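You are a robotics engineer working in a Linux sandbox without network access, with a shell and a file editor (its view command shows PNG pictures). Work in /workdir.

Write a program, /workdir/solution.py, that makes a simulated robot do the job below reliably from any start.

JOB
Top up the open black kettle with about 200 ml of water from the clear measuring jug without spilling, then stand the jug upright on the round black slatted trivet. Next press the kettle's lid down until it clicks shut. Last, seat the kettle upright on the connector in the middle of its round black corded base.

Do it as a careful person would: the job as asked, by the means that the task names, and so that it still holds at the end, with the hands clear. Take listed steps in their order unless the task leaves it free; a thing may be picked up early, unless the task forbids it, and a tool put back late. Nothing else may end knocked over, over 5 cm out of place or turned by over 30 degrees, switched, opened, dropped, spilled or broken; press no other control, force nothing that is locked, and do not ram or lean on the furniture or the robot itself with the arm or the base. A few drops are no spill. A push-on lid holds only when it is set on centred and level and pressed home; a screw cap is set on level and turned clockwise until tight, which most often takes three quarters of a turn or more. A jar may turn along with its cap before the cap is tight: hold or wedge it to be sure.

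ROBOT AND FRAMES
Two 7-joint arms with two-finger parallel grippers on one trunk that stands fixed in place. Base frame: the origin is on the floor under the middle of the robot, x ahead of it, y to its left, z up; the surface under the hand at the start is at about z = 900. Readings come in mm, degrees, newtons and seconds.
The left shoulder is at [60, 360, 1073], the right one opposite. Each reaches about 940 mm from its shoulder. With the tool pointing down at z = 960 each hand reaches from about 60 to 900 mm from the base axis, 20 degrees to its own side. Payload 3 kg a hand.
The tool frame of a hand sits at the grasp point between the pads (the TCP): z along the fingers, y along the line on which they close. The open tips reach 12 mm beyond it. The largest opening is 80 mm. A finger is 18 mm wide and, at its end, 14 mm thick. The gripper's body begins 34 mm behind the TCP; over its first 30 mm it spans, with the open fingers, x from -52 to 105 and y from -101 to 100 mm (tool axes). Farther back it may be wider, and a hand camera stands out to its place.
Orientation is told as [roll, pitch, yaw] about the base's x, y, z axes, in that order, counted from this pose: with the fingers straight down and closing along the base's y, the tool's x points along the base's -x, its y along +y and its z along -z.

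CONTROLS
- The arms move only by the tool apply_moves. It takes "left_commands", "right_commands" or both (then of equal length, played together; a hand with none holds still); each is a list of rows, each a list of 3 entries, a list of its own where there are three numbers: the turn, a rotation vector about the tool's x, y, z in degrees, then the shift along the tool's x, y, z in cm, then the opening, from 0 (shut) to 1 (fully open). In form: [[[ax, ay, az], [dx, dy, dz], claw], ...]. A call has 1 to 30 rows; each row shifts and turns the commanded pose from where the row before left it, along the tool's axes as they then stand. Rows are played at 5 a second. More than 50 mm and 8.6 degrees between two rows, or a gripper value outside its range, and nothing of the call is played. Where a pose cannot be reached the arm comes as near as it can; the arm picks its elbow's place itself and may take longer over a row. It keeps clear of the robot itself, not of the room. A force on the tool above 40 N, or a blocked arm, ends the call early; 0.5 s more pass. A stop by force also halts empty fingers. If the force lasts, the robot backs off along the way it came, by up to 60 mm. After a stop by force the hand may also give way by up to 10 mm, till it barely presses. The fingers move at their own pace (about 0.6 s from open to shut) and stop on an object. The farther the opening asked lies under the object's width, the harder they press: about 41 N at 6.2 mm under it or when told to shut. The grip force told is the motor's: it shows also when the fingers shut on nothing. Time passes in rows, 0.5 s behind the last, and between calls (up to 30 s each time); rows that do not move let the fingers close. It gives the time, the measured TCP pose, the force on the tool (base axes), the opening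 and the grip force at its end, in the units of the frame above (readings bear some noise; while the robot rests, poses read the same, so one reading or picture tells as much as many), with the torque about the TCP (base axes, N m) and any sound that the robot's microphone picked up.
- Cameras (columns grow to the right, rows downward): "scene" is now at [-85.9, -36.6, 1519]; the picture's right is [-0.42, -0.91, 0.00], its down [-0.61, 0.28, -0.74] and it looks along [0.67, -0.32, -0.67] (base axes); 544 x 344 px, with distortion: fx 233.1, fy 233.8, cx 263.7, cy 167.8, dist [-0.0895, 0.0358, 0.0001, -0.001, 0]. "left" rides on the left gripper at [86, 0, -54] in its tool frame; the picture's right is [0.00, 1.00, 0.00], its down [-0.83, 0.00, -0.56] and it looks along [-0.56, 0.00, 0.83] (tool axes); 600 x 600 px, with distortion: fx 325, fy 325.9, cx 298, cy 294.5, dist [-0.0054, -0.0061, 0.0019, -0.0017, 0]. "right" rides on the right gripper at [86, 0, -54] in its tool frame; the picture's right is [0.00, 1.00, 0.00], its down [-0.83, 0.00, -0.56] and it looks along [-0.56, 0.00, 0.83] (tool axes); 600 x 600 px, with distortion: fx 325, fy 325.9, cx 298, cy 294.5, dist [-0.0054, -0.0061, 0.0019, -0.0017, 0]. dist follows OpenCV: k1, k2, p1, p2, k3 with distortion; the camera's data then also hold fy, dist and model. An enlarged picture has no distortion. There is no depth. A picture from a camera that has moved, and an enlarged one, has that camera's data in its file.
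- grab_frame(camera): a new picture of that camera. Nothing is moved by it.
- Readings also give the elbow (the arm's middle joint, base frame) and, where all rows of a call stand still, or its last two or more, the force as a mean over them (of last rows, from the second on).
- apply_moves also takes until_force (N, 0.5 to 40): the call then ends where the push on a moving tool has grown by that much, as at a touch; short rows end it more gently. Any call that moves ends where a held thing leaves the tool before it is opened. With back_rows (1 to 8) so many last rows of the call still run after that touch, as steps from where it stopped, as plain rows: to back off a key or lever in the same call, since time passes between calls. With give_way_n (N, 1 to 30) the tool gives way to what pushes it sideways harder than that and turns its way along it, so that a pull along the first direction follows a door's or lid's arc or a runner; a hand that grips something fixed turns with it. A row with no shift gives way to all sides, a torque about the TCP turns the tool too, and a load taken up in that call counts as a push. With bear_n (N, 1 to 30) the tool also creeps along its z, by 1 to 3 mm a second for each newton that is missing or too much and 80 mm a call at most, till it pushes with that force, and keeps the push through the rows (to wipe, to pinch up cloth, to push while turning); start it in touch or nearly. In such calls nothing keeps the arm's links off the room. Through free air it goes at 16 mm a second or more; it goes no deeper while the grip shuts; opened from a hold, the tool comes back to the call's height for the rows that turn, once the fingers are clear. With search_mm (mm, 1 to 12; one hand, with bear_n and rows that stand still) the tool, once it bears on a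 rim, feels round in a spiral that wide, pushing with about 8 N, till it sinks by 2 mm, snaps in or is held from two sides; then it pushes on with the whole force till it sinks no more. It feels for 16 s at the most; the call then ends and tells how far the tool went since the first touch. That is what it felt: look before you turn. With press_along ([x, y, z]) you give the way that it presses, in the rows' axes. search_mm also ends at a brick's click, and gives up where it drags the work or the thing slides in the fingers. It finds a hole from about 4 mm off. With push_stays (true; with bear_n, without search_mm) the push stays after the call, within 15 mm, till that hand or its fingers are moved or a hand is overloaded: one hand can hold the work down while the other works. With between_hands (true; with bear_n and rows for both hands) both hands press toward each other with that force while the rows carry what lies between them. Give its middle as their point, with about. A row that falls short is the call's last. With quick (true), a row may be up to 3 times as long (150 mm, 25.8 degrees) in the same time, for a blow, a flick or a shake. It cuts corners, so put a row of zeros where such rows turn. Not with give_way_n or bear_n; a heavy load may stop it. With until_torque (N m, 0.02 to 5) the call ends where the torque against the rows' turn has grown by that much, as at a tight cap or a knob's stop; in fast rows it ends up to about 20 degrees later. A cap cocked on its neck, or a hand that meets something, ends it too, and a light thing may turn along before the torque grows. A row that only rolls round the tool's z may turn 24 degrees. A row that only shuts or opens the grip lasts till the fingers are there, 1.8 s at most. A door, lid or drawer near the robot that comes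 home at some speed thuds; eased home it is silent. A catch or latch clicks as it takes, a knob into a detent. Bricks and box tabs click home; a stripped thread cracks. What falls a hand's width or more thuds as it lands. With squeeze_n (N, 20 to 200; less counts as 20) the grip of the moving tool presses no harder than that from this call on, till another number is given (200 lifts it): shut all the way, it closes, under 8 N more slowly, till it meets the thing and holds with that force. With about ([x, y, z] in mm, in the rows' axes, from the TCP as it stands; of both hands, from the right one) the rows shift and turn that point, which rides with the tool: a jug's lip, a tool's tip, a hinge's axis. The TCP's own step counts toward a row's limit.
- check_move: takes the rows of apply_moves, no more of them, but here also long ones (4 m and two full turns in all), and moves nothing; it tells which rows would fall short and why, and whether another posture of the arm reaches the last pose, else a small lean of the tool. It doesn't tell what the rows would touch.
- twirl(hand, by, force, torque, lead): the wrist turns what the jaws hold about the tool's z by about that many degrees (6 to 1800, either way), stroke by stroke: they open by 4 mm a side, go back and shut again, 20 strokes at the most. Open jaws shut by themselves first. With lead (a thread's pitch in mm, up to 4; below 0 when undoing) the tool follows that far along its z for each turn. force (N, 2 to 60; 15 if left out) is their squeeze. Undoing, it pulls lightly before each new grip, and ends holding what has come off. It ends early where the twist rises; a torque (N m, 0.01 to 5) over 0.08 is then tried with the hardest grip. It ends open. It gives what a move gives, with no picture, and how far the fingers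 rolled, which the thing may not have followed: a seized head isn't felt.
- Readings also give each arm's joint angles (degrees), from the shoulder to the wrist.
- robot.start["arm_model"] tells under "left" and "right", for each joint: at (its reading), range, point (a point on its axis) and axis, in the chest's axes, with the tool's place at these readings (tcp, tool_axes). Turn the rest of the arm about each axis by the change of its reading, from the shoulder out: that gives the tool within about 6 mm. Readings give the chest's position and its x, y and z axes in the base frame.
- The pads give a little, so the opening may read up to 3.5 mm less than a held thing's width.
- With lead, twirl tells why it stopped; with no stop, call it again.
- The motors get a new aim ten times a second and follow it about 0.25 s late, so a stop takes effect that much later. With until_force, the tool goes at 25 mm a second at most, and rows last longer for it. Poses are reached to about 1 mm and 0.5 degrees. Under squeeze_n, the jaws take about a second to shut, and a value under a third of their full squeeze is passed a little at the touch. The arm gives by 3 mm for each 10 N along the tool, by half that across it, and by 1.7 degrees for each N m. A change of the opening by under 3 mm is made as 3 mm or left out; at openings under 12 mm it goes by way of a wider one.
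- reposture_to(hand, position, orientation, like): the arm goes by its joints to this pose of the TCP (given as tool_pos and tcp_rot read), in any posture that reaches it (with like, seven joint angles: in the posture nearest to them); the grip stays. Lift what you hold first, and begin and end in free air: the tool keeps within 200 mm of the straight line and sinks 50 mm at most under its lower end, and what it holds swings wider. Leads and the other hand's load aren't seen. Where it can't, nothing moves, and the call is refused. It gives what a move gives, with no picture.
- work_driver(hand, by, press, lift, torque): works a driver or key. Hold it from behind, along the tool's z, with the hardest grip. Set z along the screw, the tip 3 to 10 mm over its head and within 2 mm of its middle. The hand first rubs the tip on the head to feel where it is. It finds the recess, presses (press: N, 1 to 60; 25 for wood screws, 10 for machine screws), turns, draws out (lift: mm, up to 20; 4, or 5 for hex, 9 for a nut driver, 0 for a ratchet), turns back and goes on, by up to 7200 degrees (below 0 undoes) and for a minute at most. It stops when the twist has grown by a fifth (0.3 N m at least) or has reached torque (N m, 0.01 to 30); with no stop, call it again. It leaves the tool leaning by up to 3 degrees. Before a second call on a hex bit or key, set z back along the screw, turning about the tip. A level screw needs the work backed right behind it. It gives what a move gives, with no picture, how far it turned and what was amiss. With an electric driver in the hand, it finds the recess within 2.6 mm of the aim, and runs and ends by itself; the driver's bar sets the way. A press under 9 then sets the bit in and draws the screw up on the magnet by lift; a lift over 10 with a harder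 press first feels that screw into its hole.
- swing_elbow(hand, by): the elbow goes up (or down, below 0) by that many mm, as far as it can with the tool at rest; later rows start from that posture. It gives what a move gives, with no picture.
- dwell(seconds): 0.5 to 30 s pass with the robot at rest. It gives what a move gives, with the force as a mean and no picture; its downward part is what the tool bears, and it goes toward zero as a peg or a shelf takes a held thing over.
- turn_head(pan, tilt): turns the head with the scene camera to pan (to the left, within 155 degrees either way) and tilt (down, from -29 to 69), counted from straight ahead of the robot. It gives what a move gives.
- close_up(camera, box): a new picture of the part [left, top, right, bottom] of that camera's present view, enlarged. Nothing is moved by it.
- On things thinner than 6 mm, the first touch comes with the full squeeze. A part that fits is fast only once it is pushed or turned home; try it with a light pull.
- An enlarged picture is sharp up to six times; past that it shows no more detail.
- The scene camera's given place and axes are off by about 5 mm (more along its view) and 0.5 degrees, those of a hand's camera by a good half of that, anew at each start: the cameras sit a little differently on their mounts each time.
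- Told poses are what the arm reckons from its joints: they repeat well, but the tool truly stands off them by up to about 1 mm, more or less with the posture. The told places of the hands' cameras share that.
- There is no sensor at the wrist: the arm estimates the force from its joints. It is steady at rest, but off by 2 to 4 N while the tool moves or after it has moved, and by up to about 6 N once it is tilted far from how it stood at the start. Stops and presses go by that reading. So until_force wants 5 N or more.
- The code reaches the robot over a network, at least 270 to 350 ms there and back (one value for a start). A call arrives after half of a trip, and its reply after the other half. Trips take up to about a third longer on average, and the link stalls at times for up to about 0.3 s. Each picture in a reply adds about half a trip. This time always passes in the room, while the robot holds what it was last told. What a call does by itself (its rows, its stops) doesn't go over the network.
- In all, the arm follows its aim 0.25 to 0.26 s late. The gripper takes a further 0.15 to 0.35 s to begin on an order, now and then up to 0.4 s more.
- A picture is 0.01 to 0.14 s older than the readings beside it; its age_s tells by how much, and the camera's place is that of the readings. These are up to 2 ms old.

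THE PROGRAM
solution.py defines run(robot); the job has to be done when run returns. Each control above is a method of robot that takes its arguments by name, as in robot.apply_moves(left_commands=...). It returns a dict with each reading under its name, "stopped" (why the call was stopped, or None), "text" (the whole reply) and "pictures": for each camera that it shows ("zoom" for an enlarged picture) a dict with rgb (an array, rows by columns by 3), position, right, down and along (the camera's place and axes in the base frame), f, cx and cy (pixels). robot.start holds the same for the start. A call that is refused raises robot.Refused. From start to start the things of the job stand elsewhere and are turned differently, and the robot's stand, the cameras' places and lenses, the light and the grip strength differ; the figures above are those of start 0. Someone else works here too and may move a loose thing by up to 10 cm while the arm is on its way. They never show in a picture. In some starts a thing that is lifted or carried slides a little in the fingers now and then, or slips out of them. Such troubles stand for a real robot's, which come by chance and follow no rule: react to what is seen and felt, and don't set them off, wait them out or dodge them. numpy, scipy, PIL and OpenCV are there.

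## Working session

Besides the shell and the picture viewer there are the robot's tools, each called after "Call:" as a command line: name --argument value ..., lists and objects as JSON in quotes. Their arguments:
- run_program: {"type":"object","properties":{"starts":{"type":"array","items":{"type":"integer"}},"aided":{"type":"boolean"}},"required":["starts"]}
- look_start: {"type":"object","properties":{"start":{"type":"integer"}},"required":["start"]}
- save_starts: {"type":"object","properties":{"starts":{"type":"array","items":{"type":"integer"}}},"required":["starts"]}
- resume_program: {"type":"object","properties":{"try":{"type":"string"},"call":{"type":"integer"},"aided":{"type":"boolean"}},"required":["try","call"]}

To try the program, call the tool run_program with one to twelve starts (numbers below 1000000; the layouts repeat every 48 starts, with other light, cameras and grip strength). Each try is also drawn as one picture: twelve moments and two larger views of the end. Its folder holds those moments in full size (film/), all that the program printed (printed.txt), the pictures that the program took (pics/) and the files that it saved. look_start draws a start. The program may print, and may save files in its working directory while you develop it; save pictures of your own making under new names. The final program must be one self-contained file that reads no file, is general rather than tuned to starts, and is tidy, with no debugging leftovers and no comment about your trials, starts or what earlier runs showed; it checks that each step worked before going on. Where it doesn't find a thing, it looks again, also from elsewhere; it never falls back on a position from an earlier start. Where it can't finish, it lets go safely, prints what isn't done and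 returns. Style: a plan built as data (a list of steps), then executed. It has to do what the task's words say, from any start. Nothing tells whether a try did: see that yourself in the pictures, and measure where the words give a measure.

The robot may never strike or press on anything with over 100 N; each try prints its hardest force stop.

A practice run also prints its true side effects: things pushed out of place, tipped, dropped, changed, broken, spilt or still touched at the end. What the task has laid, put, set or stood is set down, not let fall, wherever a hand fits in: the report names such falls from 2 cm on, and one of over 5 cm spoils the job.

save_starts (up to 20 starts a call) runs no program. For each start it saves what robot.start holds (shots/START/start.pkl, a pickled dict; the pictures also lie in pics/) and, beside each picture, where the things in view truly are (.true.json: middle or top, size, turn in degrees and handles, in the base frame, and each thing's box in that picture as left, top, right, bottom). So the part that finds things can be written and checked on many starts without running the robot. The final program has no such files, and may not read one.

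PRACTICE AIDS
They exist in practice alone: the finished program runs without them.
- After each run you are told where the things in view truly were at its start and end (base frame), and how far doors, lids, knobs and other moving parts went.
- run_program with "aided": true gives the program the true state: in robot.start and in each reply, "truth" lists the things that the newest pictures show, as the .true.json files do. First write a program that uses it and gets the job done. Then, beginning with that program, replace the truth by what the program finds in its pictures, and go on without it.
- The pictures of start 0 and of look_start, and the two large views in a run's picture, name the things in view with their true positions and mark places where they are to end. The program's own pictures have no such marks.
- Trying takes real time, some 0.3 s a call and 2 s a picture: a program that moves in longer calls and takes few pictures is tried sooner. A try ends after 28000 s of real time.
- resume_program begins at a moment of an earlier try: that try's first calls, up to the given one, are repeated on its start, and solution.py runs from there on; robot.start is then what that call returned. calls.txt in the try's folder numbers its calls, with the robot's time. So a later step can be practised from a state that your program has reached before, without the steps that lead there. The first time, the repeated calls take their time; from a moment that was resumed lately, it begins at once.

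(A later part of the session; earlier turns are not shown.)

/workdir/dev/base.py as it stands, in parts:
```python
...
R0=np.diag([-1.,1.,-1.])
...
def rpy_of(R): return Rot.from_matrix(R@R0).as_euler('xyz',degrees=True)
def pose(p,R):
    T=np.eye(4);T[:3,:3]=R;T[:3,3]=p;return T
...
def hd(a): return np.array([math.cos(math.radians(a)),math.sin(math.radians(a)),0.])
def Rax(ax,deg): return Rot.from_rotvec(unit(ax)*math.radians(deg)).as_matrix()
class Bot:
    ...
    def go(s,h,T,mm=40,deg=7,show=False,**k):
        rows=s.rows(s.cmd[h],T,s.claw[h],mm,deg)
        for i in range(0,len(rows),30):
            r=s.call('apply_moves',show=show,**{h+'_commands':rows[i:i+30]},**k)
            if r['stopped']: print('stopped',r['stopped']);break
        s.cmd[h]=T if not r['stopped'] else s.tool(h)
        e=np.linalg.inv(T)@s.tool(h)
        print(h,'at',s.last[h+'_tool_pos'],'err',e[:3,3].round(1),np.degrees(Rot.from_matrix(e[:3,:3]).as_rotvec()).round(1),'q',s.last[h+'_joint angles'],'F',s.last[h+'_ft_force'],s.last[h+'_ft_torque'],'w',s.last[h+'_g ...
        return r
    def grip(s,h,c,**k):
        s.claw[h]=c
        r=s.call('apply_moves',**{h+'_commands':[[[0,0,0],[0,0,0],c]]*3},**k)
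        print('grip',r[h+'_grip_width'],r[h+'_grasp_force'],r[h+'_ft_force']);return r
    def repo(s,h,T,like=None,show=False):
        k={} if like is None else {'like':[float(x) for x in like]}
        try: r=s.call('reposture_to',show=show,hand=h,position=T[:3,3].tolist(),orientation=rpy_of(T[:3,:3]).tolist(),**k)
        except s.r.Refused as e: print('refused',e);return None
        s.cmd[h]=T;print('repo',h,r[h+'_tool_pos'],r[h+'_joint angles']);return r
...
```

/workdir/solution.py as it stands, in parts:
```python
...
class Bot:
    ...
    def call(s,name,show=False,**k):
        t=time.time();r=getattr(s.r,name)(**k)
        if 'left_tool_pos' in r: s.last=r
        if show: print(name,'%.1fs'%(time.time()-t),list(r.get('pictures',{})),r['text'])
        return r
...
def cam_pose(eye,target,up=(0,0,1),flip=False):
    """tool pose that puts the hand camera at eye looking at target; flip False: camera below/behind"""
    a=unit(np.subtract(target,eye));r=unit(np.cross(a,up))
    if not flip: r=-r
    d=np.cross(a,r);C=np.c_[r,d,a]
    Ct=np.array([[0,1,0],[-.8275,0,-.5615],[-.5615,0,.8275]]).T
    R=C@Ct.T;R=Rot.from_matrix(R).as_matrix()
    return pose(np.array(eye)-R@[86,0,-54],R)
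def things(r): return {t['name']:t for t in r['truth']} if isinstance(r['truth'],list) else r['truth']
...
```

View /workdir/v/a.png

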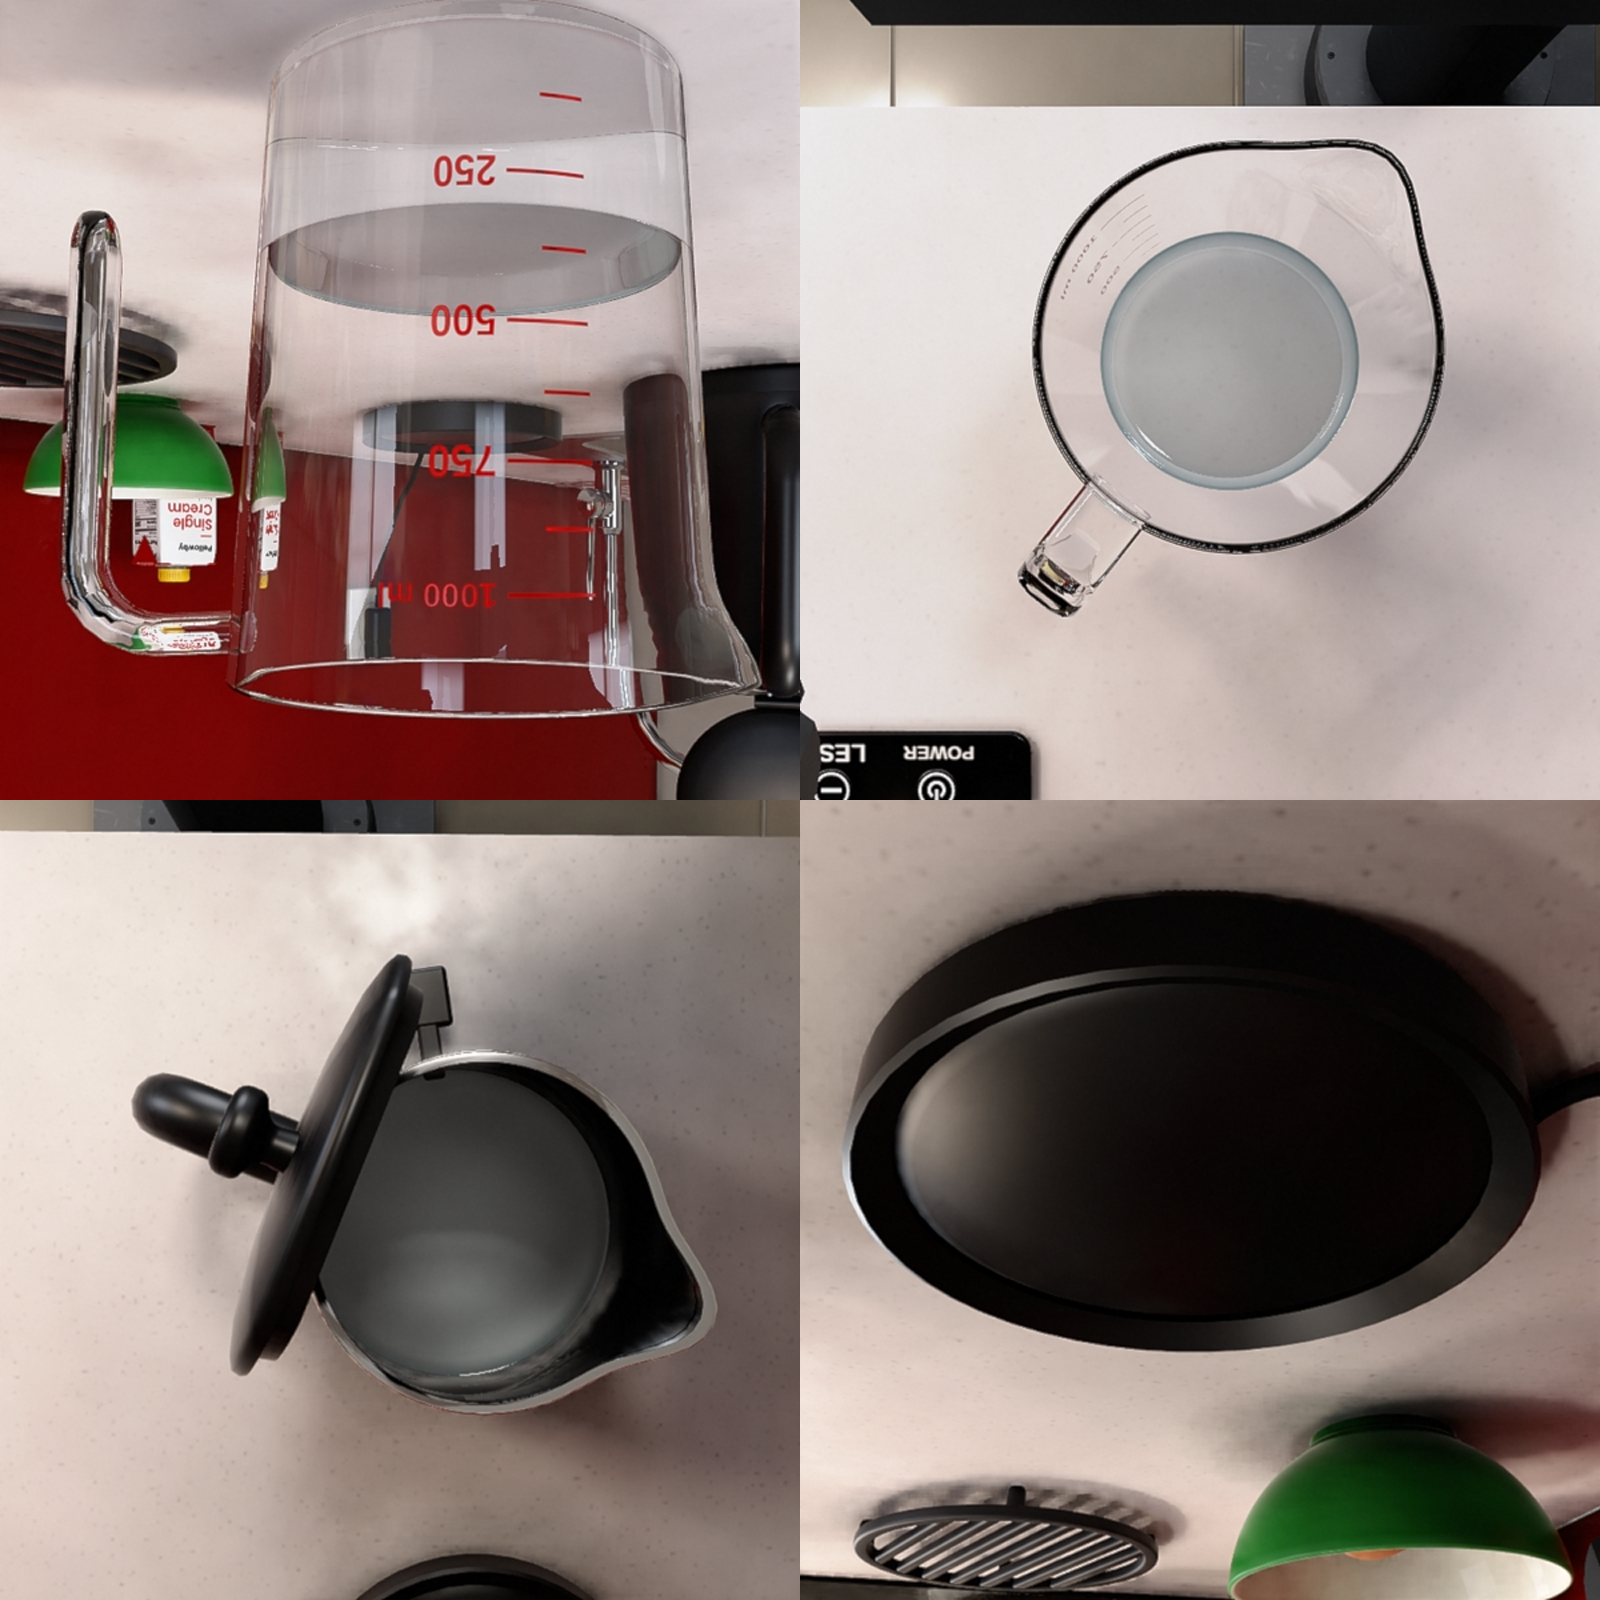

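```bash
cd /workdir && cat > dev/kin.py <<'E'
LO=np.radians([-164,-99,-164,6,-164,-33,-209.]);HI=np.radians([164,99,164,174,164,179,119.])
SH=np.array([60.,-360,1073]);UA=np.array([82.5,0,316]);FA=np.array([-82.5,0,384]);HA=np.array([-88.,0,207])
MIR=np.diag([1.,-1,1,1])
def Rz(a):
    c,s=np.cos(a),np.sin(a);o=np.zeros_like(c);return np.stack([c,-s,o,s,c,o,o,o,o+1],-1).reshape(np.shape(a)+(3,3))
def Ry(a):
    c,s=np.cos(a),np.sin(a);o=np.zeros_like(c);return np.stack([c,o,s,o,o+1,o,-s,o,c],-1).reshape(np.shape(a)+(3,3))
def side(h,T): return T if h=='right' else MIR@T@MIR
def chain(q):
    Rs=[Rz(q[...,0])]
    for i in range(1,7): Rs.append(Rs[-1]@(Ry if i%2 else Rz)(q[...,i]))
    E=SH+Rs[2]@UA;W=E+Rs[3]@FA;P=W+Rs[5]@HA
    return Rs,E,W,P
def fk(h,q):
    Rs,E,W,P=chain(np.asarray(q));return side(h,pose(P,Rs[6]))
def ik_all(h,T,n=110):
    T=side(h,T);q7=np.linspace(LO[6],HI[6],n)
    R6=T[:3,:3]@Rz(-q7);w=T[:3,3]-R6@HA-SH
    c=((w*w).sum(1)-UA@UA-FA@FA)/(2*np.linalg.norm(UA)*np.linalg.norm(FA))
    ok=abs(c)<1;q7,R6,w,c=q7[ok],R6[ok],w[ok],c[ok]
    q4=math.atan2(UA[0],UA[2])-math.atan2(FA[0],FA[2])+np.arccos(c)
    w4=Ry(-q4)@UA+FA;w6=np.einsum('nji,nj->ni',R6,w)
    k=w4[:,2]/np.hypot(w6[:,0],w6[:,2]);ok=abs(k)<1
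    q7,R6,q4,w4,w6,k=[a[ok] for a in(q7,R6,q4,w4,w6,k)];out=[]
    for sg in(1,-1):
        q6=(-np.arctan2(w6[:,0],w6[:,2])+sg*np.arccos(k)+np.pi/2)%(2*np.pi)-np.pi/2
        v=np.einsum('nij,nj->ni',Ry(q6),w6)
        q5=(np.arctan2(w4[:,1],w4[:,0])-np.arctan2(v[:,1],v[:,0])+np.pi)%(2*np.pi)-np.pi
        R3=R6@Ry(-q6)@Rz(-q5)@Ry(-q4)
        for s in(1,-1):
            out.append(np.stack([np.arctan2(s*R3[:,1,2],s*R3[:,0,2]),s*np.arccos(R3[:,2,2].clip(-1,1)),np.arctan2(s*R3[:,2,1],-s*R3[:,2,0]),q4,q5,q6,q7],1))
    q=np.vstack(out);return q[((q>LO)&(q<HI)).all(1)]
def margin(q): return np.degrees(np.minimum(q-LO,HI-q).min(-1))
def best_ik(h,T,near=None):
    q=ik_all(h,T)
    if not len(q): return None
    Rs,E,W,P=chain(q)
    sc=np.minimum(margin(q),25)*2+(E[:,2]-1073)/10-np.degrees(abs(q[:,0])+abs(q[:,2]))*.1
    if near is not None: sc-=np.degrees(abs(q-near).sum(1))*.05
    return q[sc.argmax()]
def repo(b,h,T):
    q=best_ik(h,T,np.radians(b.last[h+'_joint angles']))
    if q is None: print('no ik');return None
    print('like',np.degrees(q).round(0))
    return b.repo(h,T,like=np.degrees(q))
def proj(p,X):
    d=np.asarray(X,float)-p['position'];z=d@p['along'];x=(d@p['right'])/z;y=(d@p['down'])/z
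    if 'dist' in p:
        k1,k2,p1,p2,k3=p['dist'];r=x*x+y*y;g=1+k1*r+k2*r*r
        x,y=x*g+2*p1*x*y+p2*(r+2*x*x),y*g+p1*(r+2*y*y)+2*p2*x*y
    return np.stack([p['cx']+p['f']*x,p['cy']+p.get('fy',p['f'])*y],-1)
def ortho(p,o,u,v,w,h,res):
    """resample picture on plane o + a*u + b*v; a in w range, b in h range (top first)"""
    a=np.arange(w[0],w[1],res);bb=np.arange(h[1],h[0],-res)
    X=np.asarray(o)+a[None,:,None]*np.asarray(u)+bb[:,None,None]*np.asarray(v)
    m=proj(p,X).astype(np.float32)
    return cv2.remap(p['rgb'],m[...,0],m[...,1],cv2.INTER_CUBIC)
def grid(im,w,h,res,step=10):
    im=im.copy();o=im.copy()
    for a in range(int(math.ceil(w[0]/step))*step,int(w[1]),step):
        x=int(round((a-w[0])/res));cv2.line(o,(x,0),(x,im.shape[0]),(0,255,255) if a%50 else (0,0,255),1)
        cv2.putText(im,str(a),(x+1,12),0,.35,(255,255,0));cv2.putText(o,str(a),(x+1,12),0,.35,(255,255,0))
    for a in range(int(math.ceil(h[0]/step))*step,int(h[1]),step):
        y=int(round((h[1]-a)/res));cv2.line(o,(0,y),(im.shape[1],y),(0,255,255) if a%50 else (0,0,255),1)
        cv2.putText(im,str(a),(1,y-2),0,.35,(255,255,0));cv2.putText(o,str(a),(1,y-2),0,.35,(255,255,0))
    return cv2.addWeighted(im,.7,o,.3,0)
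E
cat dev/base.py dev/kin.py > dev/lib.py; python3 - <<'E'
import sys;sys.path.insert(0,'/workdir/dev')
from lib import *
for n in (0,1,33):
    s=pickle.load(open(f'/workdir/shots/{n}/start.pkl','rb'))
    for h in('left','right'):
        q=np.radians(s['arm_model'][h]['at']);T=fk(h,q);print(T[:3,3].round(1),s[h+'_tool_pos'],rpy_of(T[:3,:3]).round(1))
        Q=ik_all(h,T);print(len(Q),max(np.abs(fk(h,x)-T).max() for x in Q),np.degrees(best_ik(h,T)).round())
V=pickle.load(open('/workdir/runs/006_start1/views.pkl','rb'))
c=np.array([404,-275,900.]);u=hd(-38)
a=grid(ortho(V['jside_z'],c,u,[0,0,1],(-100,100),(-10,160),.2),(-100,100),(-10,160),.2)
b=grid(ortho(V['jtop_z'],c+[0,0,145],u,hd(52),(-100,100),(-85,85),.2),(-100,100),(-85,85),.2)
cv2.imwrite('/workdir/v/a.png',np.vstack([a,b])[...,::-1])
E
```

```text
[ 464.2  141.6 1384.4] [464.4, 141.5, 1384.3] [-0.  0.  0.]
79 6.821210263296962e-13 [  7. -10.  18.  82.   3. 107.  26.]
[ 572.4 -368.5 1331.7] [572.2, -368.8, 1331.6] [-0.   0.1  0. ]
70 9.094947017729282e-13 [ -9.  -4.   7.  85.   0. 100.  -1.]
[ 455.   366.8 1404.5] [454.9, 367.0, 1404.7] [ 0.  0. -0.]
88 7.389644451905042e-13 [ -2. -19.   1.  88.   0. 111.  -1.]
[ 474.2 -101.5 1368.9] [474.2, -101.5, 1368.7] [-0.   0.  -0.1]
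79 6.821210263296962e-13 [ 28.  -6.   4.  80.   0. 105.  32.]
[ 410.7  431.1 1388.1] [410.8, 431.2, 1388.2] [-0.  -0.2  0. ]
106 5.115907697472721e-13 [  0. -27.  -7.  98.  -4. 109.  -7.]
[ 335.1  -18.6 1405.1] [335.1, -18.8, 1405.2] [-0.1 -0.   0. ]
72 5.115907697472721e-13 [  7. -14.  34.  80.   8. 111.  44.]
```

View /workdir/v/a.png

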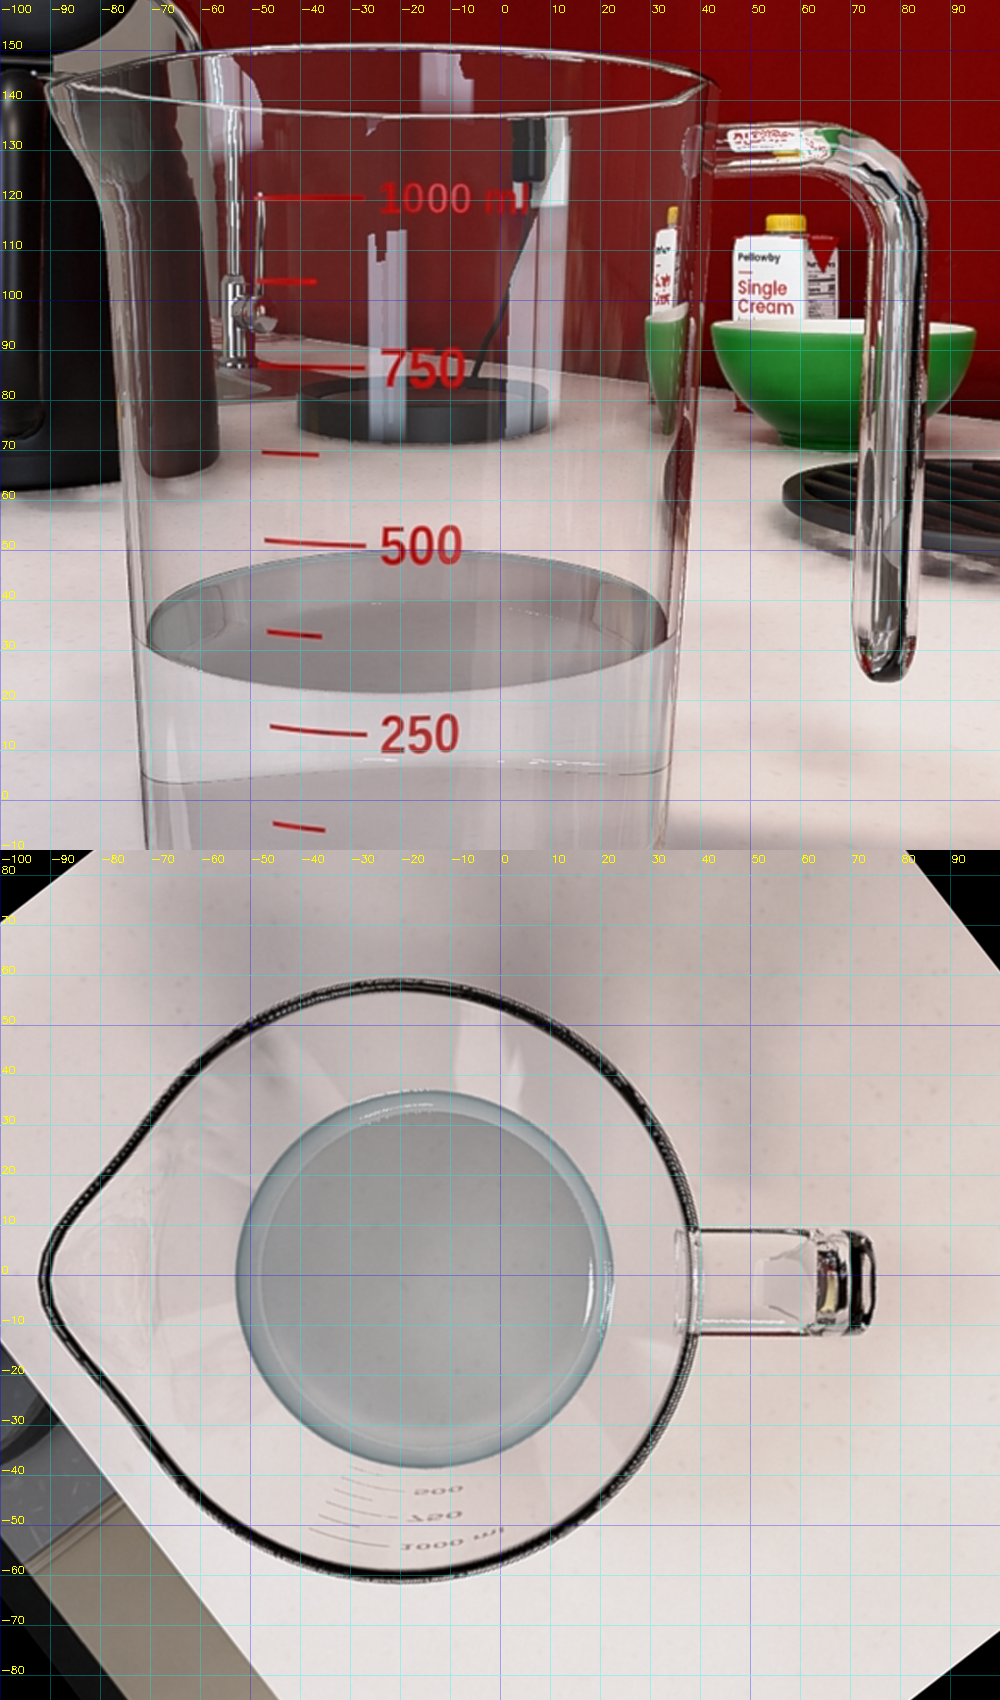

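```bash
cd /workdir && cat > dev/e3.py <<'E'
def run(robot):
    b=Bot(robot)
    T=things(robot.start)
    jug=T['measuring jug'];ket=T['kettle']
    jc=np.array(jug['centre']);kc=np.array(ket['centre'])
    out={}
    def look(name,h,eye,tg,up=(0,0,1),flip=False,half=110,via=True):
        P=cam_pose(eye,tg,up,flip);Q=P.copy();Q[2,3]=max(Q[2,3],1280)
        if via and repo(b,h,Q) is None: return
        if repo(b,h,P) is None: return
        r=b.call('grab_frame',camera=h);p=r['pictures'][h];out[name]=p
        c=proj(p,tg);w=p['f']*half/np.linalg.norm(np.subtract(eye,tg))
        r=b.call('close_up',camera=h,box=[int(max(0,c[0]-w)),int(max(0,c[1]-w)),int(min(599,c[0]+w)),int(min(599,c[1]+w))]);out[name+'_z']=r['pictures']['zoom']
        if via: repo(b,h,Q)
    look('kside','left',kc+hd(ket['yaw']-90)*400+[0,0,90],kc+[0,0,60],half=175)
    look('ktop','left',kc+[0,0,450],kc+[0,0,50],up=(1,0,0),half=150,via=False)
    look('kback','left',kc+hd(ket['yaw'])*240+[0,0,330],kc+[0,0,50],half=160,via=False)
    bc=np.array(T['kettle base']['top'])
    look('btop','left',bc+[-260,0,260],bc,up=(1,0,0),half=110,via=False)
    look('bside','left',bc+[-330,0,90],bc,half=110,via=False)
    tc=np.array(T['trivet']['top'])
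    look('ttop','right',tc+[-100,0,350],tc,up=(1,0,0),half=110,via=False)
    pickle.dump(out,open('views.pkl','wb'))
E
cat dev/lib.py dev/e3.py > solution.py
```

```text
(no output)
```

Call:
run_program --starts '[24]' --aided true

```text
start 24: the program ran to its end; ended at 23 s after 17 calls; force stops 0; side effects: none; picture: runs/007_start24/film.png
truly, at the start (base frame, mm): measuring jug middle [418.0, -305.0, 972.0], turned 8.0 degrees; kettle middle [465.0, 28.0, 998.0], turned 174.0 degrees; trivet top [672.0, -192.0, 918.0], turned -6.0 degrees; kettle lid middle [443.0, 29.0, 1156.0], turned to 81.8 degrees (shut 0.0, open 82.0); kettle base top [958.0, 292.0, 917.0], turned -126.0 degrees; kettle switch middle [452.0, 126.0, 922.0], turned to 0.0 degrees (shut 0.0, open 14.0)
truly, at the end (base frame, mm): measuring jug middle [418.0, -305.0, 972.0], turned 8.0 degrees; kettle middle [465.0, 28.0, 998.0], turned 174.0 degrees; trivet top [672.0, -192.0, 918.0], turned -6.0 degrees; kettle lid middle [443.0, 29.0, 1156.0], turned to 81.8 degrees (shut 0.0, open 82.0); kettle base top [958.0, 292.0, 917.0], turned -126.0 degrees; kettle base middle [958.0, 292.0, 911.0], turned -176.0 degrees; trivet middle [672.0, -192.0, 909.0], turned -6.0 degrees; kettle base cord middle [1038.0, 354.0, 941.0]; kettle base plug middle [1038.0, 400.0, 1090.0], turned -90.0 degrees; lid middle [980.0, 80.0, 1031.0], turned -78.0 degrees; tap spout middle [712.0, 590.0, 1172.0], turned to 0.0 degrees (shut 0.0, open 60.0); single cream carton middle [980.0, 80.0, 966.0], turned -78.0 degrees; kettle switch middle [452.0, 126.0, 922.0], turned to 0.0 degrees (shut 0.0, open 14.0); egg middle [884.0, -21.0, 929.0], turned 86.0 degrees;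 egg dish middle [885.0, -40.0, 934.0], turned -90.0 degrees; hob power key middle [574.0, -440.0, 905.0], slid to -0.0 (shut 0.0, open 2.0)
truly, parts that move: kettle lid turns from 0 (shut) to 82 (open) degrees: 81.8 at the start, 81.8 to 81.8 on the way, 81.8 at the end; kettle switch turns from 0 (shut) to 14 (open) degrees: 0 at the start, 0 to 0 on the way, 0 at the end; tap spout turns from 0 (shut) to 60 (open) degrees: 0 at the start, 0 to 0 on the way, 0 at the end; tap lever turns from 0 (shut) to 40 (open) degrees: 0 at the start, 0 to 0 on the way, 0 at the end; hob power key slides from 0 (shut) to 2 (open) mm: -0 at the start, -0 to -0 on the way, -0 at the end
like [  -8.  -15.   -9.  112.   46.  102. -110.]
repo left [496.5, 331.1, 1280.4] [-7.1, -15.2, -9.4, 112.4, 45.7, 102.2, -109.9]
like [ -12.  -12.   -3.  130.   46.   87. -125.]
repo left [496.5, 330.6, 1122.0] [-11.4, -11.7, -4.3, 130.0, 46.2, 87.6, -125.0]
like [  -8.  -15.   -9.  112.   46.  102. -110.]
repo left [496.9, 330.6, 1280.4] [-7.2, -15.2, -9.2, 112.4, 45.7, 102.1, -109.8]
no ik
like [  7. -36.  32. 116.  15.  89.  29.]
repo left [317.7, 43.5, 1283.8] [7.4, -35.6, 31.3, 116.6, 14.5, 88.8, 29.1]
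like [ 0. 27.  7. 73. -5. 69.  8.]
repo left [792.7, 292.4, 1140.0] [-0.6, 27.5, 8.2, 73.3, -5.1, 68.8, 7.9]
like [  2.  14.  -0. 123. -33.   2.  35.]
repo left [728.4, 291.9, 1022.3] [2.9, 14.3, -0.7, 123.0, -32.4, 2.4, 34.2]
like [  9.  22.   8.  69.   2. 107.  17.]
repo right [636.8, -192.0, 1190.0] [9.4, 21.8, 6.9, 69.2, 2.3, 106.5, 16.4]
```

```bash
cd /workdir; python3 - <<'E'
import sys;sys.path.insert(0,'/workdir/dev')
from lib import *
V=pickle.load(open('/workdir/runs/007_start24/views.pkl','rb'))
u=hd(174);c=np.array([465,28,900.])-28.6*u
def gam(im): return (255*(im/255.)**.55).astype(np.uint8)
a=grid(gam(ortho(V['kside_z'],c,u,[0,0,1],(-110,160),(-20,330),.3)),(-110,160),(-20,330),.3)
cv2.imwrite('/workdir/v/a.png',a[...,::-1])
bc=np.array([958,292,922.])
b=grid(gam(ortho(V['btop_z'],bc,[0,-1,0],[1,0,0],(-105,105),(-105,105),.3)),(-105,105),(-105,105),.3)
t=grid(gam(ortho(V['ttop_z'],[672,-192,918.],[0,-1,0],[1,0,0],(-105,105),(-105,105),.3)),(-105,105),(-105,105),.3)
s=grid(gam(ortho(V['bside_z'],[958,292,900.],[0,-1,0],[0,0,1],(-105,105),(-105,105),.3)),(-105,105),(-105,105),.3)
k=cv2.resize(gam(V['kback_z']['rgb']),(700,700))
cv2.imwrite('/workdir/v/b.png',np.vstack([np.hstack([b[:700,:700],t[:700,:700]]),np.hstack([s[:700,:700],k])])[...,::-1])
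E
```

```text
(no output)
```

View /workdir/v/a.png

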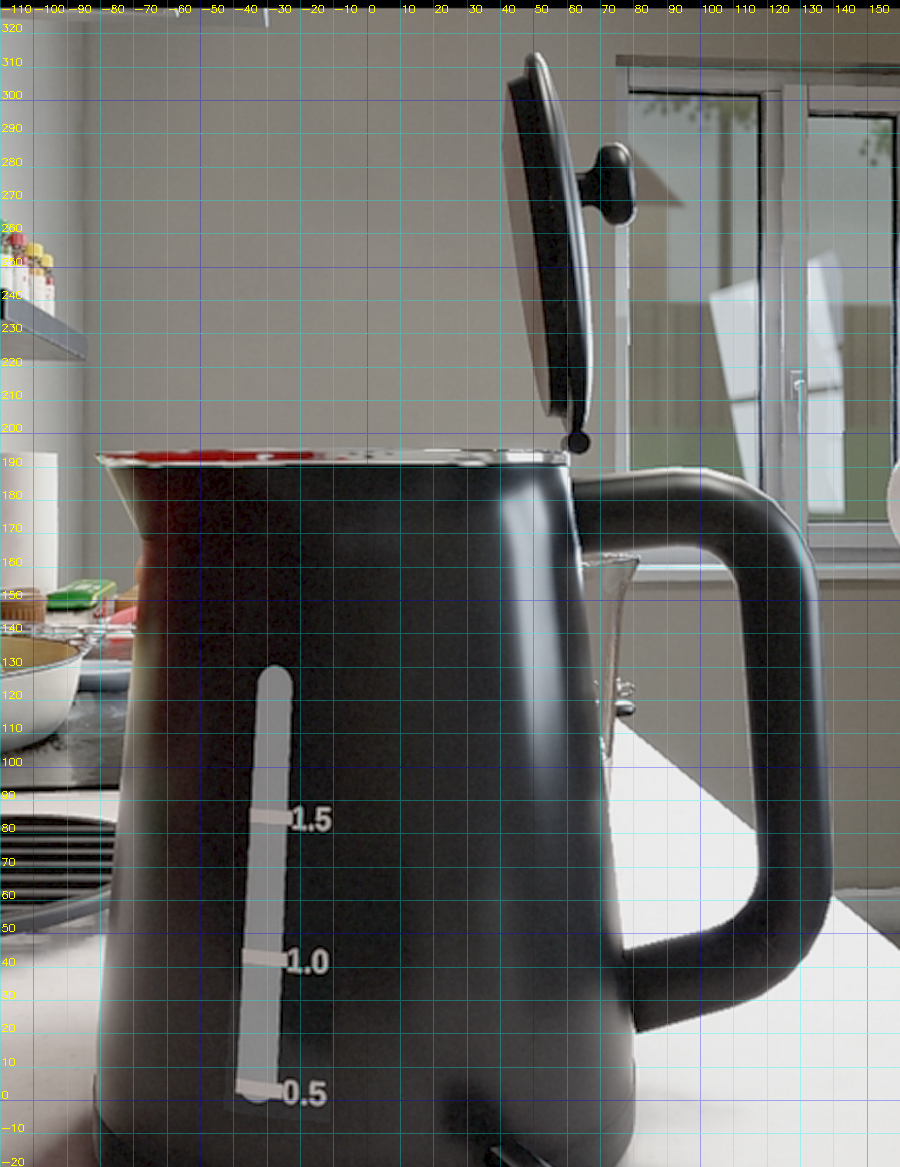

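View /workdir/v/b.png

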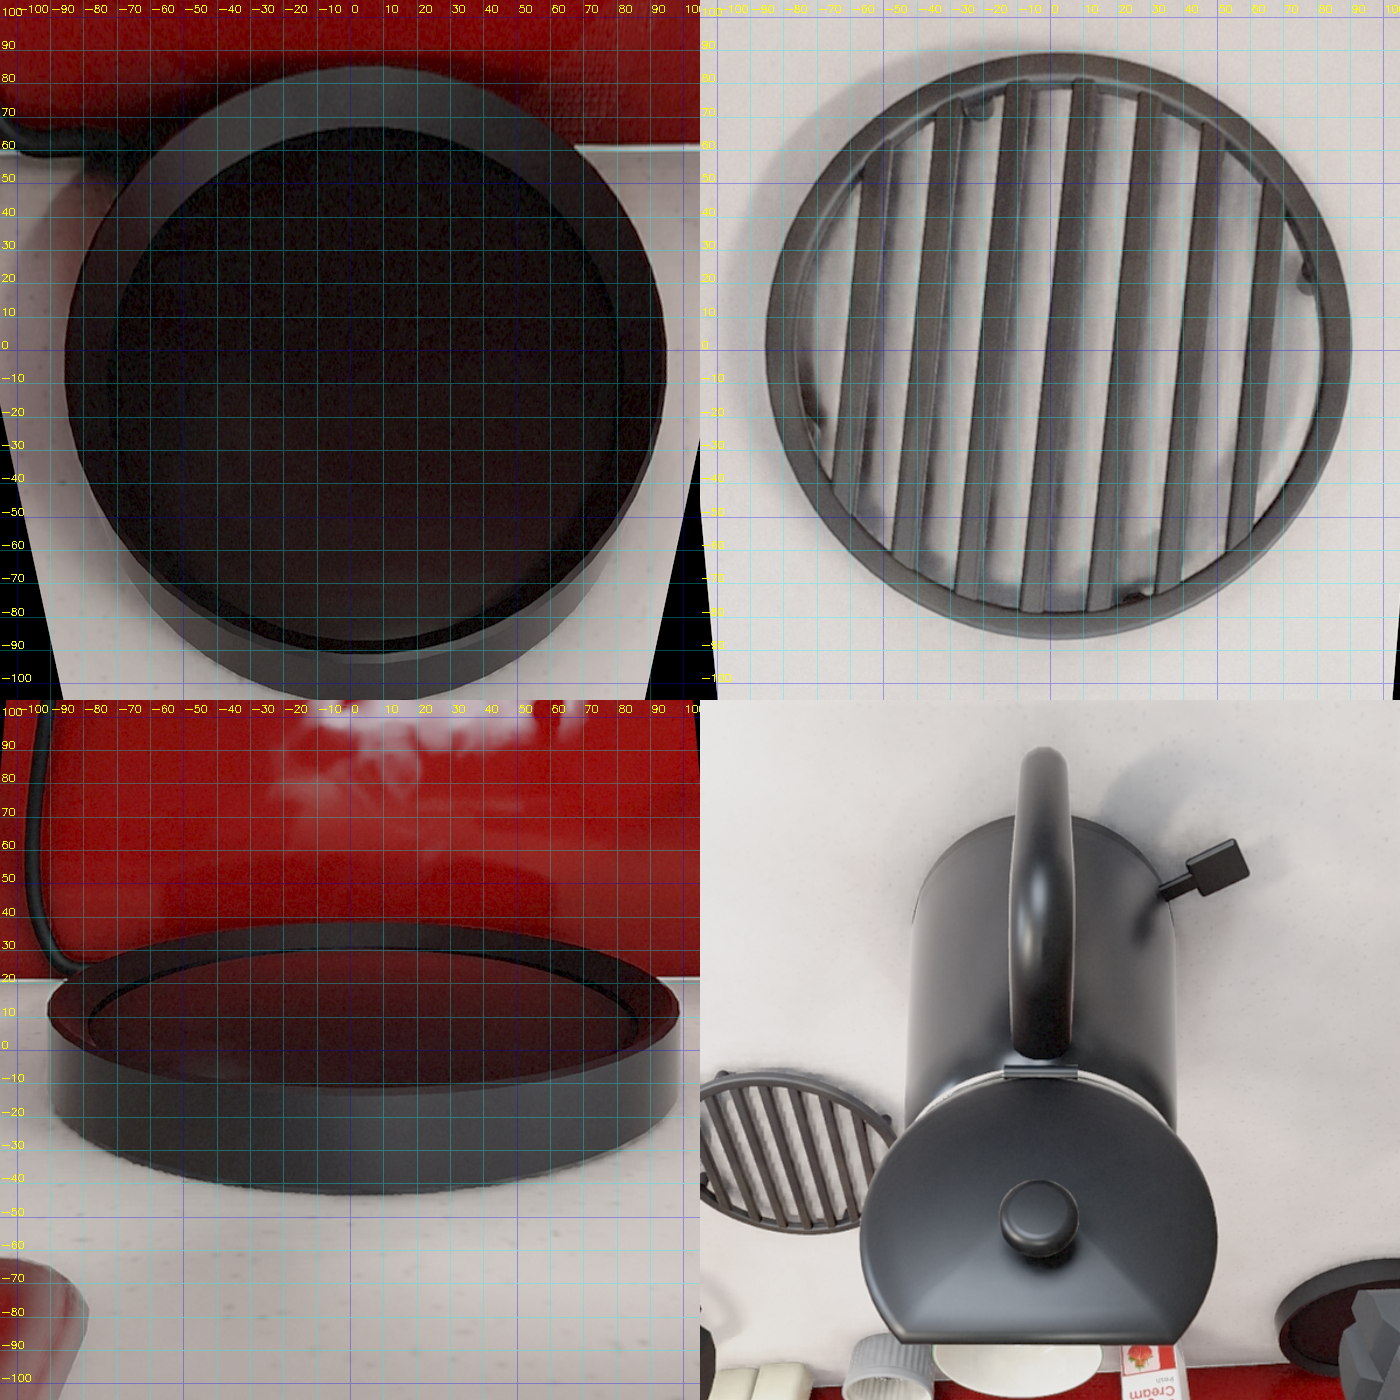

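```bash
cd /workdir && cat >> dev/kin.py <<'E'
def frame(p,yaw): return pose(p,Rax([0,0,1],yaw))
def grasp(x,z,pitch,flip=False):
    """tool pose in object frame (x to the handle); pitch 0 = straight down, 90 = level, pointing at the body"""
    s,c=math.sin(math.radians(pitch)),math.cos(math.radians(pitch))
    zz=np.array([-s,0,-c]);xx=np.array([c,0,-s])*(-1 if flip else 1)
    return pose([x,0,z],np.c_[xx,np.cross(zz,xx),zz])
def shift(T,d): T=T.copy();T[:3,3]+=d;return T
def back(T,d): return shift(T,-d*T[:3,2])
def tr(r,*names):
    for t in r['truth']:
        if t['name'] in names: print('   ',{k:v for k,v in t.items() if k not in('size','box','axis','shut_open','moves')})
def extra(r): print('   |',[l for l in r['text'].split('\n') if not l.startswith(('left','right','chest','head','t:'))])
E
cat dev/base.py dev/kin.py > dev/lib.py
cat > dev/e4.py <<'E'
def run(robot):
    b=Bot(robot)
    T=things(robot.start)
    ket=T['kettle'];K=frame(np.array(ket['centre'])*[1,1,0]+[0,0,900]-28.6*hd(ket['yaw']),ket['yaw'])
    h='left'
    b.repo('right',pose([450,-360,1350],R0))
    b.grip(h,0)
    def tip(th,r=100,off=16):
        t=math.radians(th);return K@grasp(63-r*math.cos(t)+off*math.sin(t),198+r*math.sin(t)+off*math.cos(t)+8,0)
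    repo(b,h,shift(tip(90),[0,0,60]));r=b.go(h,tip(90));tr(r,'kettle lid')
    for th in (80,70,60,50,40,30,20,12,8):
        r=b.go(h,tip(th,off=16 if th>30 else 12),mm=10);tr(r,'kettle lid');extra(r)
    r=b.go(h,shift(tip(8,off=12),[0,0,40]));tr(r,'kettle lid')
    r=b.go(h,tip(8,off=12));tr(r,'kettle lid')
    r=b.go(h,shift(tip(8,off=12),[0,0,-35]),mm=2,until_force=20);tr(r,'kettle lid','kettle');extra(r)
    r=b.go(h,shift(tip(8,off=12),[0,0,60]));tr(r,'kettle lid','kettle')
    b.grip(h,1)
    G=K@grasp(122,150,45)
    b.go(h,back(G,120));b.call('grab_frame',camera=h);b.go(h,G);b.grip(h,0)
    for dz in (5,10,20,40,80):
        r=b.go(h,shift(G,[0,0,dz]),mm=10);tr(r,'kettle');extra(r)
    r=b.call('dwell',seconds=5,show=True);tr(r,'kettle')
    b.call('grab_frame',camera=h);b.call('grab_frame',camera='scene')
    b.go(h,G,mm=10);r=b.grip(h,1);tr(r,'kettle')
E
cat dev/lib.py dev/e4.py > solution.py
```

```text
(no output)
```

Call:
run_program --starts '[24]' --aided true

```text
start 24: the program ran to its end; ended at 50 s after 32 calls; force stops 1, the hardest at 40 N; side effects: none; picture: runs/008_start24/film.png
truly, at the start (base frame, mm): measuring jug middle [418.0, -305.0, 972.0], turned 8.0 degrees; kettle middle [465.0, 28.0, 998.0], turned 174.0 degrees; trivet top [672.0, -192.0, 918.0], turned -6.0 degrees; kettle lid middle [443.0, 29.0, 1156.0], turned to 81.8 degrees (shut 0.0, open 82.0); kettle base top [958.0, 292.0, 917.0], turned -126.0 degrees; kettle switch middle [452.0, 126.0, 922.0], turned to 0.0 degrees (shut 0.0, open 14.0)
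truly, at the end (base frame, mm): measuring jug middle [418.0, -305.0, 972.0], turned 8.0 degrees; kettle middle [456.0, 30.0, 998.0], turned 174.0 degrees; trivet top [672.0, -192.0, 918.0], turned -6.0 degrees; kettle lid middle [483.0, 27.0, 1099.0], turned to -0.0 degrees (shut 0.0, open 82.0); kettle base top [958.0, 292.0, 917.0], turned -126.0 degrees; kettle switch middle [441.0, 129.0, 922.0], turned to 0.0 degrees (shut 0.0, open 14.0); top drawer unit drawer middle [590.0, -100.0, 777.0], slid to 0.0 (shut 0.0, open 635.0); trivet middle [672.0, -192.0, 909.0], turned -6.0 degrees
truly, parts that move: kettle lid turns from 0 (shut) to 82 (open) degrees: 81.8 at the start, -0 to 81.8 on the way, -0 at the end; kettle switch turns from 0 (shut) to 14 (open) degrees: 0 at the start, 0 to 0 on the way, 0 at the end; top drawer unit drawer slides from 0 (shut) to 635 (open) mm: 0 at the start, 0 to 0 on the way, 0 at the end
]}
   | ['stops so far: 1, the hardest at 40 N']
left at [371.4, 38.3, 1070.1] err [ 0.5  0.5 -0.6] [-0.1  0.5  0.4] q [5.2, -39.6, 47.7, 160.0, -11.5, 16.7, 57.7] F [0.3, 0.9, -5.8] [-0.18, 0.12, -0.21] w 23.0 42.0 t 34.5
    {'name': 'kettle', 'centre': [458.0, 29.0, 1009.0], 'yaw': 173.0, 'tilt': 6, 'foot_top_z': [899.0, 1118.0], 'handles': [[367.0, 39.0, 1034.0]]}
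   | ['stops so far: 1, the hardest at 40 N']
left at [371.7, 37.6, 1090.3] err [ 0.1 -0.2 -0.5] [-0.1  0.5  0.5] q [7.6, -40.6, 44.6, 158.6, -10.7, 19.9, 55.4] F [0.6, -0.6, -6.4] [-0.14, 0.25, -0.23] w 23.0 42.5 t 35.7
    {'name': 'kettle', 'centre': [449.0, 29.0, 1019.0], 'yaw': 173.0, 'tilt': 13, 'foot_top_z': [899.0, 1139.0], 'handles': [[362.0, 39.0, 1055.0]]}
   | ['stops so far: 1, the hardest at 40 N']
left at [371.7, 37.5, 1130.1] err [ 0.2 -0.3 -0.3] [-0.1  0.6  0.4] q [11.3, -42.5, 39.7, 155.2, -9.2, 26.2, 51.4] F [0.9, 1.4, -7.3] [-0.11, 0.09, -0.1] w 23.0 41.8 t 37.5
    {'name': 'kettle', 'centre': [420.0, 32.0, 1039.0], 'yaw': 173.0, 'tilt': 32, 'foot_top_z': [898.0, 1180.0], 'handles': [[349.0, 40.0, 1102.0]]}
   | ['stops so far: 1, the hardest at 40 N']
dwell 7.6s [] t: 43.3
left_tool_pos: [372.2, 37.7, 1130.2]
left_tcp_rot: [0.5, -44.5, -6.5]
left_ft_force: [0.1, 1.5, -7.8]
left_mean force: [0.03, 1.56, -7.89]
left_ft_torque: [-0.17, -0.01, -0.12]
left_grip_width: 23.0
left_grasp_force: 42.5
left_joint angles: [11.2, -42.5, 39.7, 155.2, -9.3, 26.1, 51.5]
left_elbow: [-113.9, 339.9, 1348.9]
right_tool_pos: [450.2, -360.1, 1349.6]
right_tcp_rot: [0.0, -0.1, -0.1]
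right_ft_force: [1.8, -2.3, 2.1]
right_mean force: [1.74, -2.34, 2.14]
right_ft_torque: [0.25, 0.34, 0.02]
right_grip_width: 79.9
right_grasp_force: 0.0
right_joint angles: [9.8, -24.8, -6.8, 102.3, -2.9, 102.2, 3.1]
right_elbow: [4.0, -378.9, 1393.8]
chest position: [-0.0, 0.0, 1073.1]
chest axes: [[1.0, 0.0, -0.0001], [0.0, 1.0, 0.0], [0.0001, 0.0, 1.0]]
head pan, tilt: [-13.0, 35.1]
stops so far: 1, the hardest at 40 N
    {'name': 'kettle', 'centre': [420.0, 32.0, 1039.0], 'yaw': 173.0, 'tilt': 32, 'foot_top_z': [898.0, 1181.0], 'handles': [[350.0, 40.0, 1102.0]]}
left at [370.6, 38.6, 1051.4] err [ 0.1  0.7 -2.1] [ 0.1 -0.2  0.4] q [1.7, -39.2, 51.8, 161.5, -12.4, 12.6, 60.2] F [-1.2, -0.8, 0.6] [-0.17, -0.18, -0.05] w 23.0 42.4 t 46.5
grip 79.9 0.0 [0.3, 0.4, 1.8]
    {'name': 'kettle', 'centre': [456.0, 30.0, 998.0], 'yaw': 174.0, 'tilt': 0, 'foot_top_z': [900.0, 1096.0], 'handles': [[362.0, 40.0, 1013.0]]}
```

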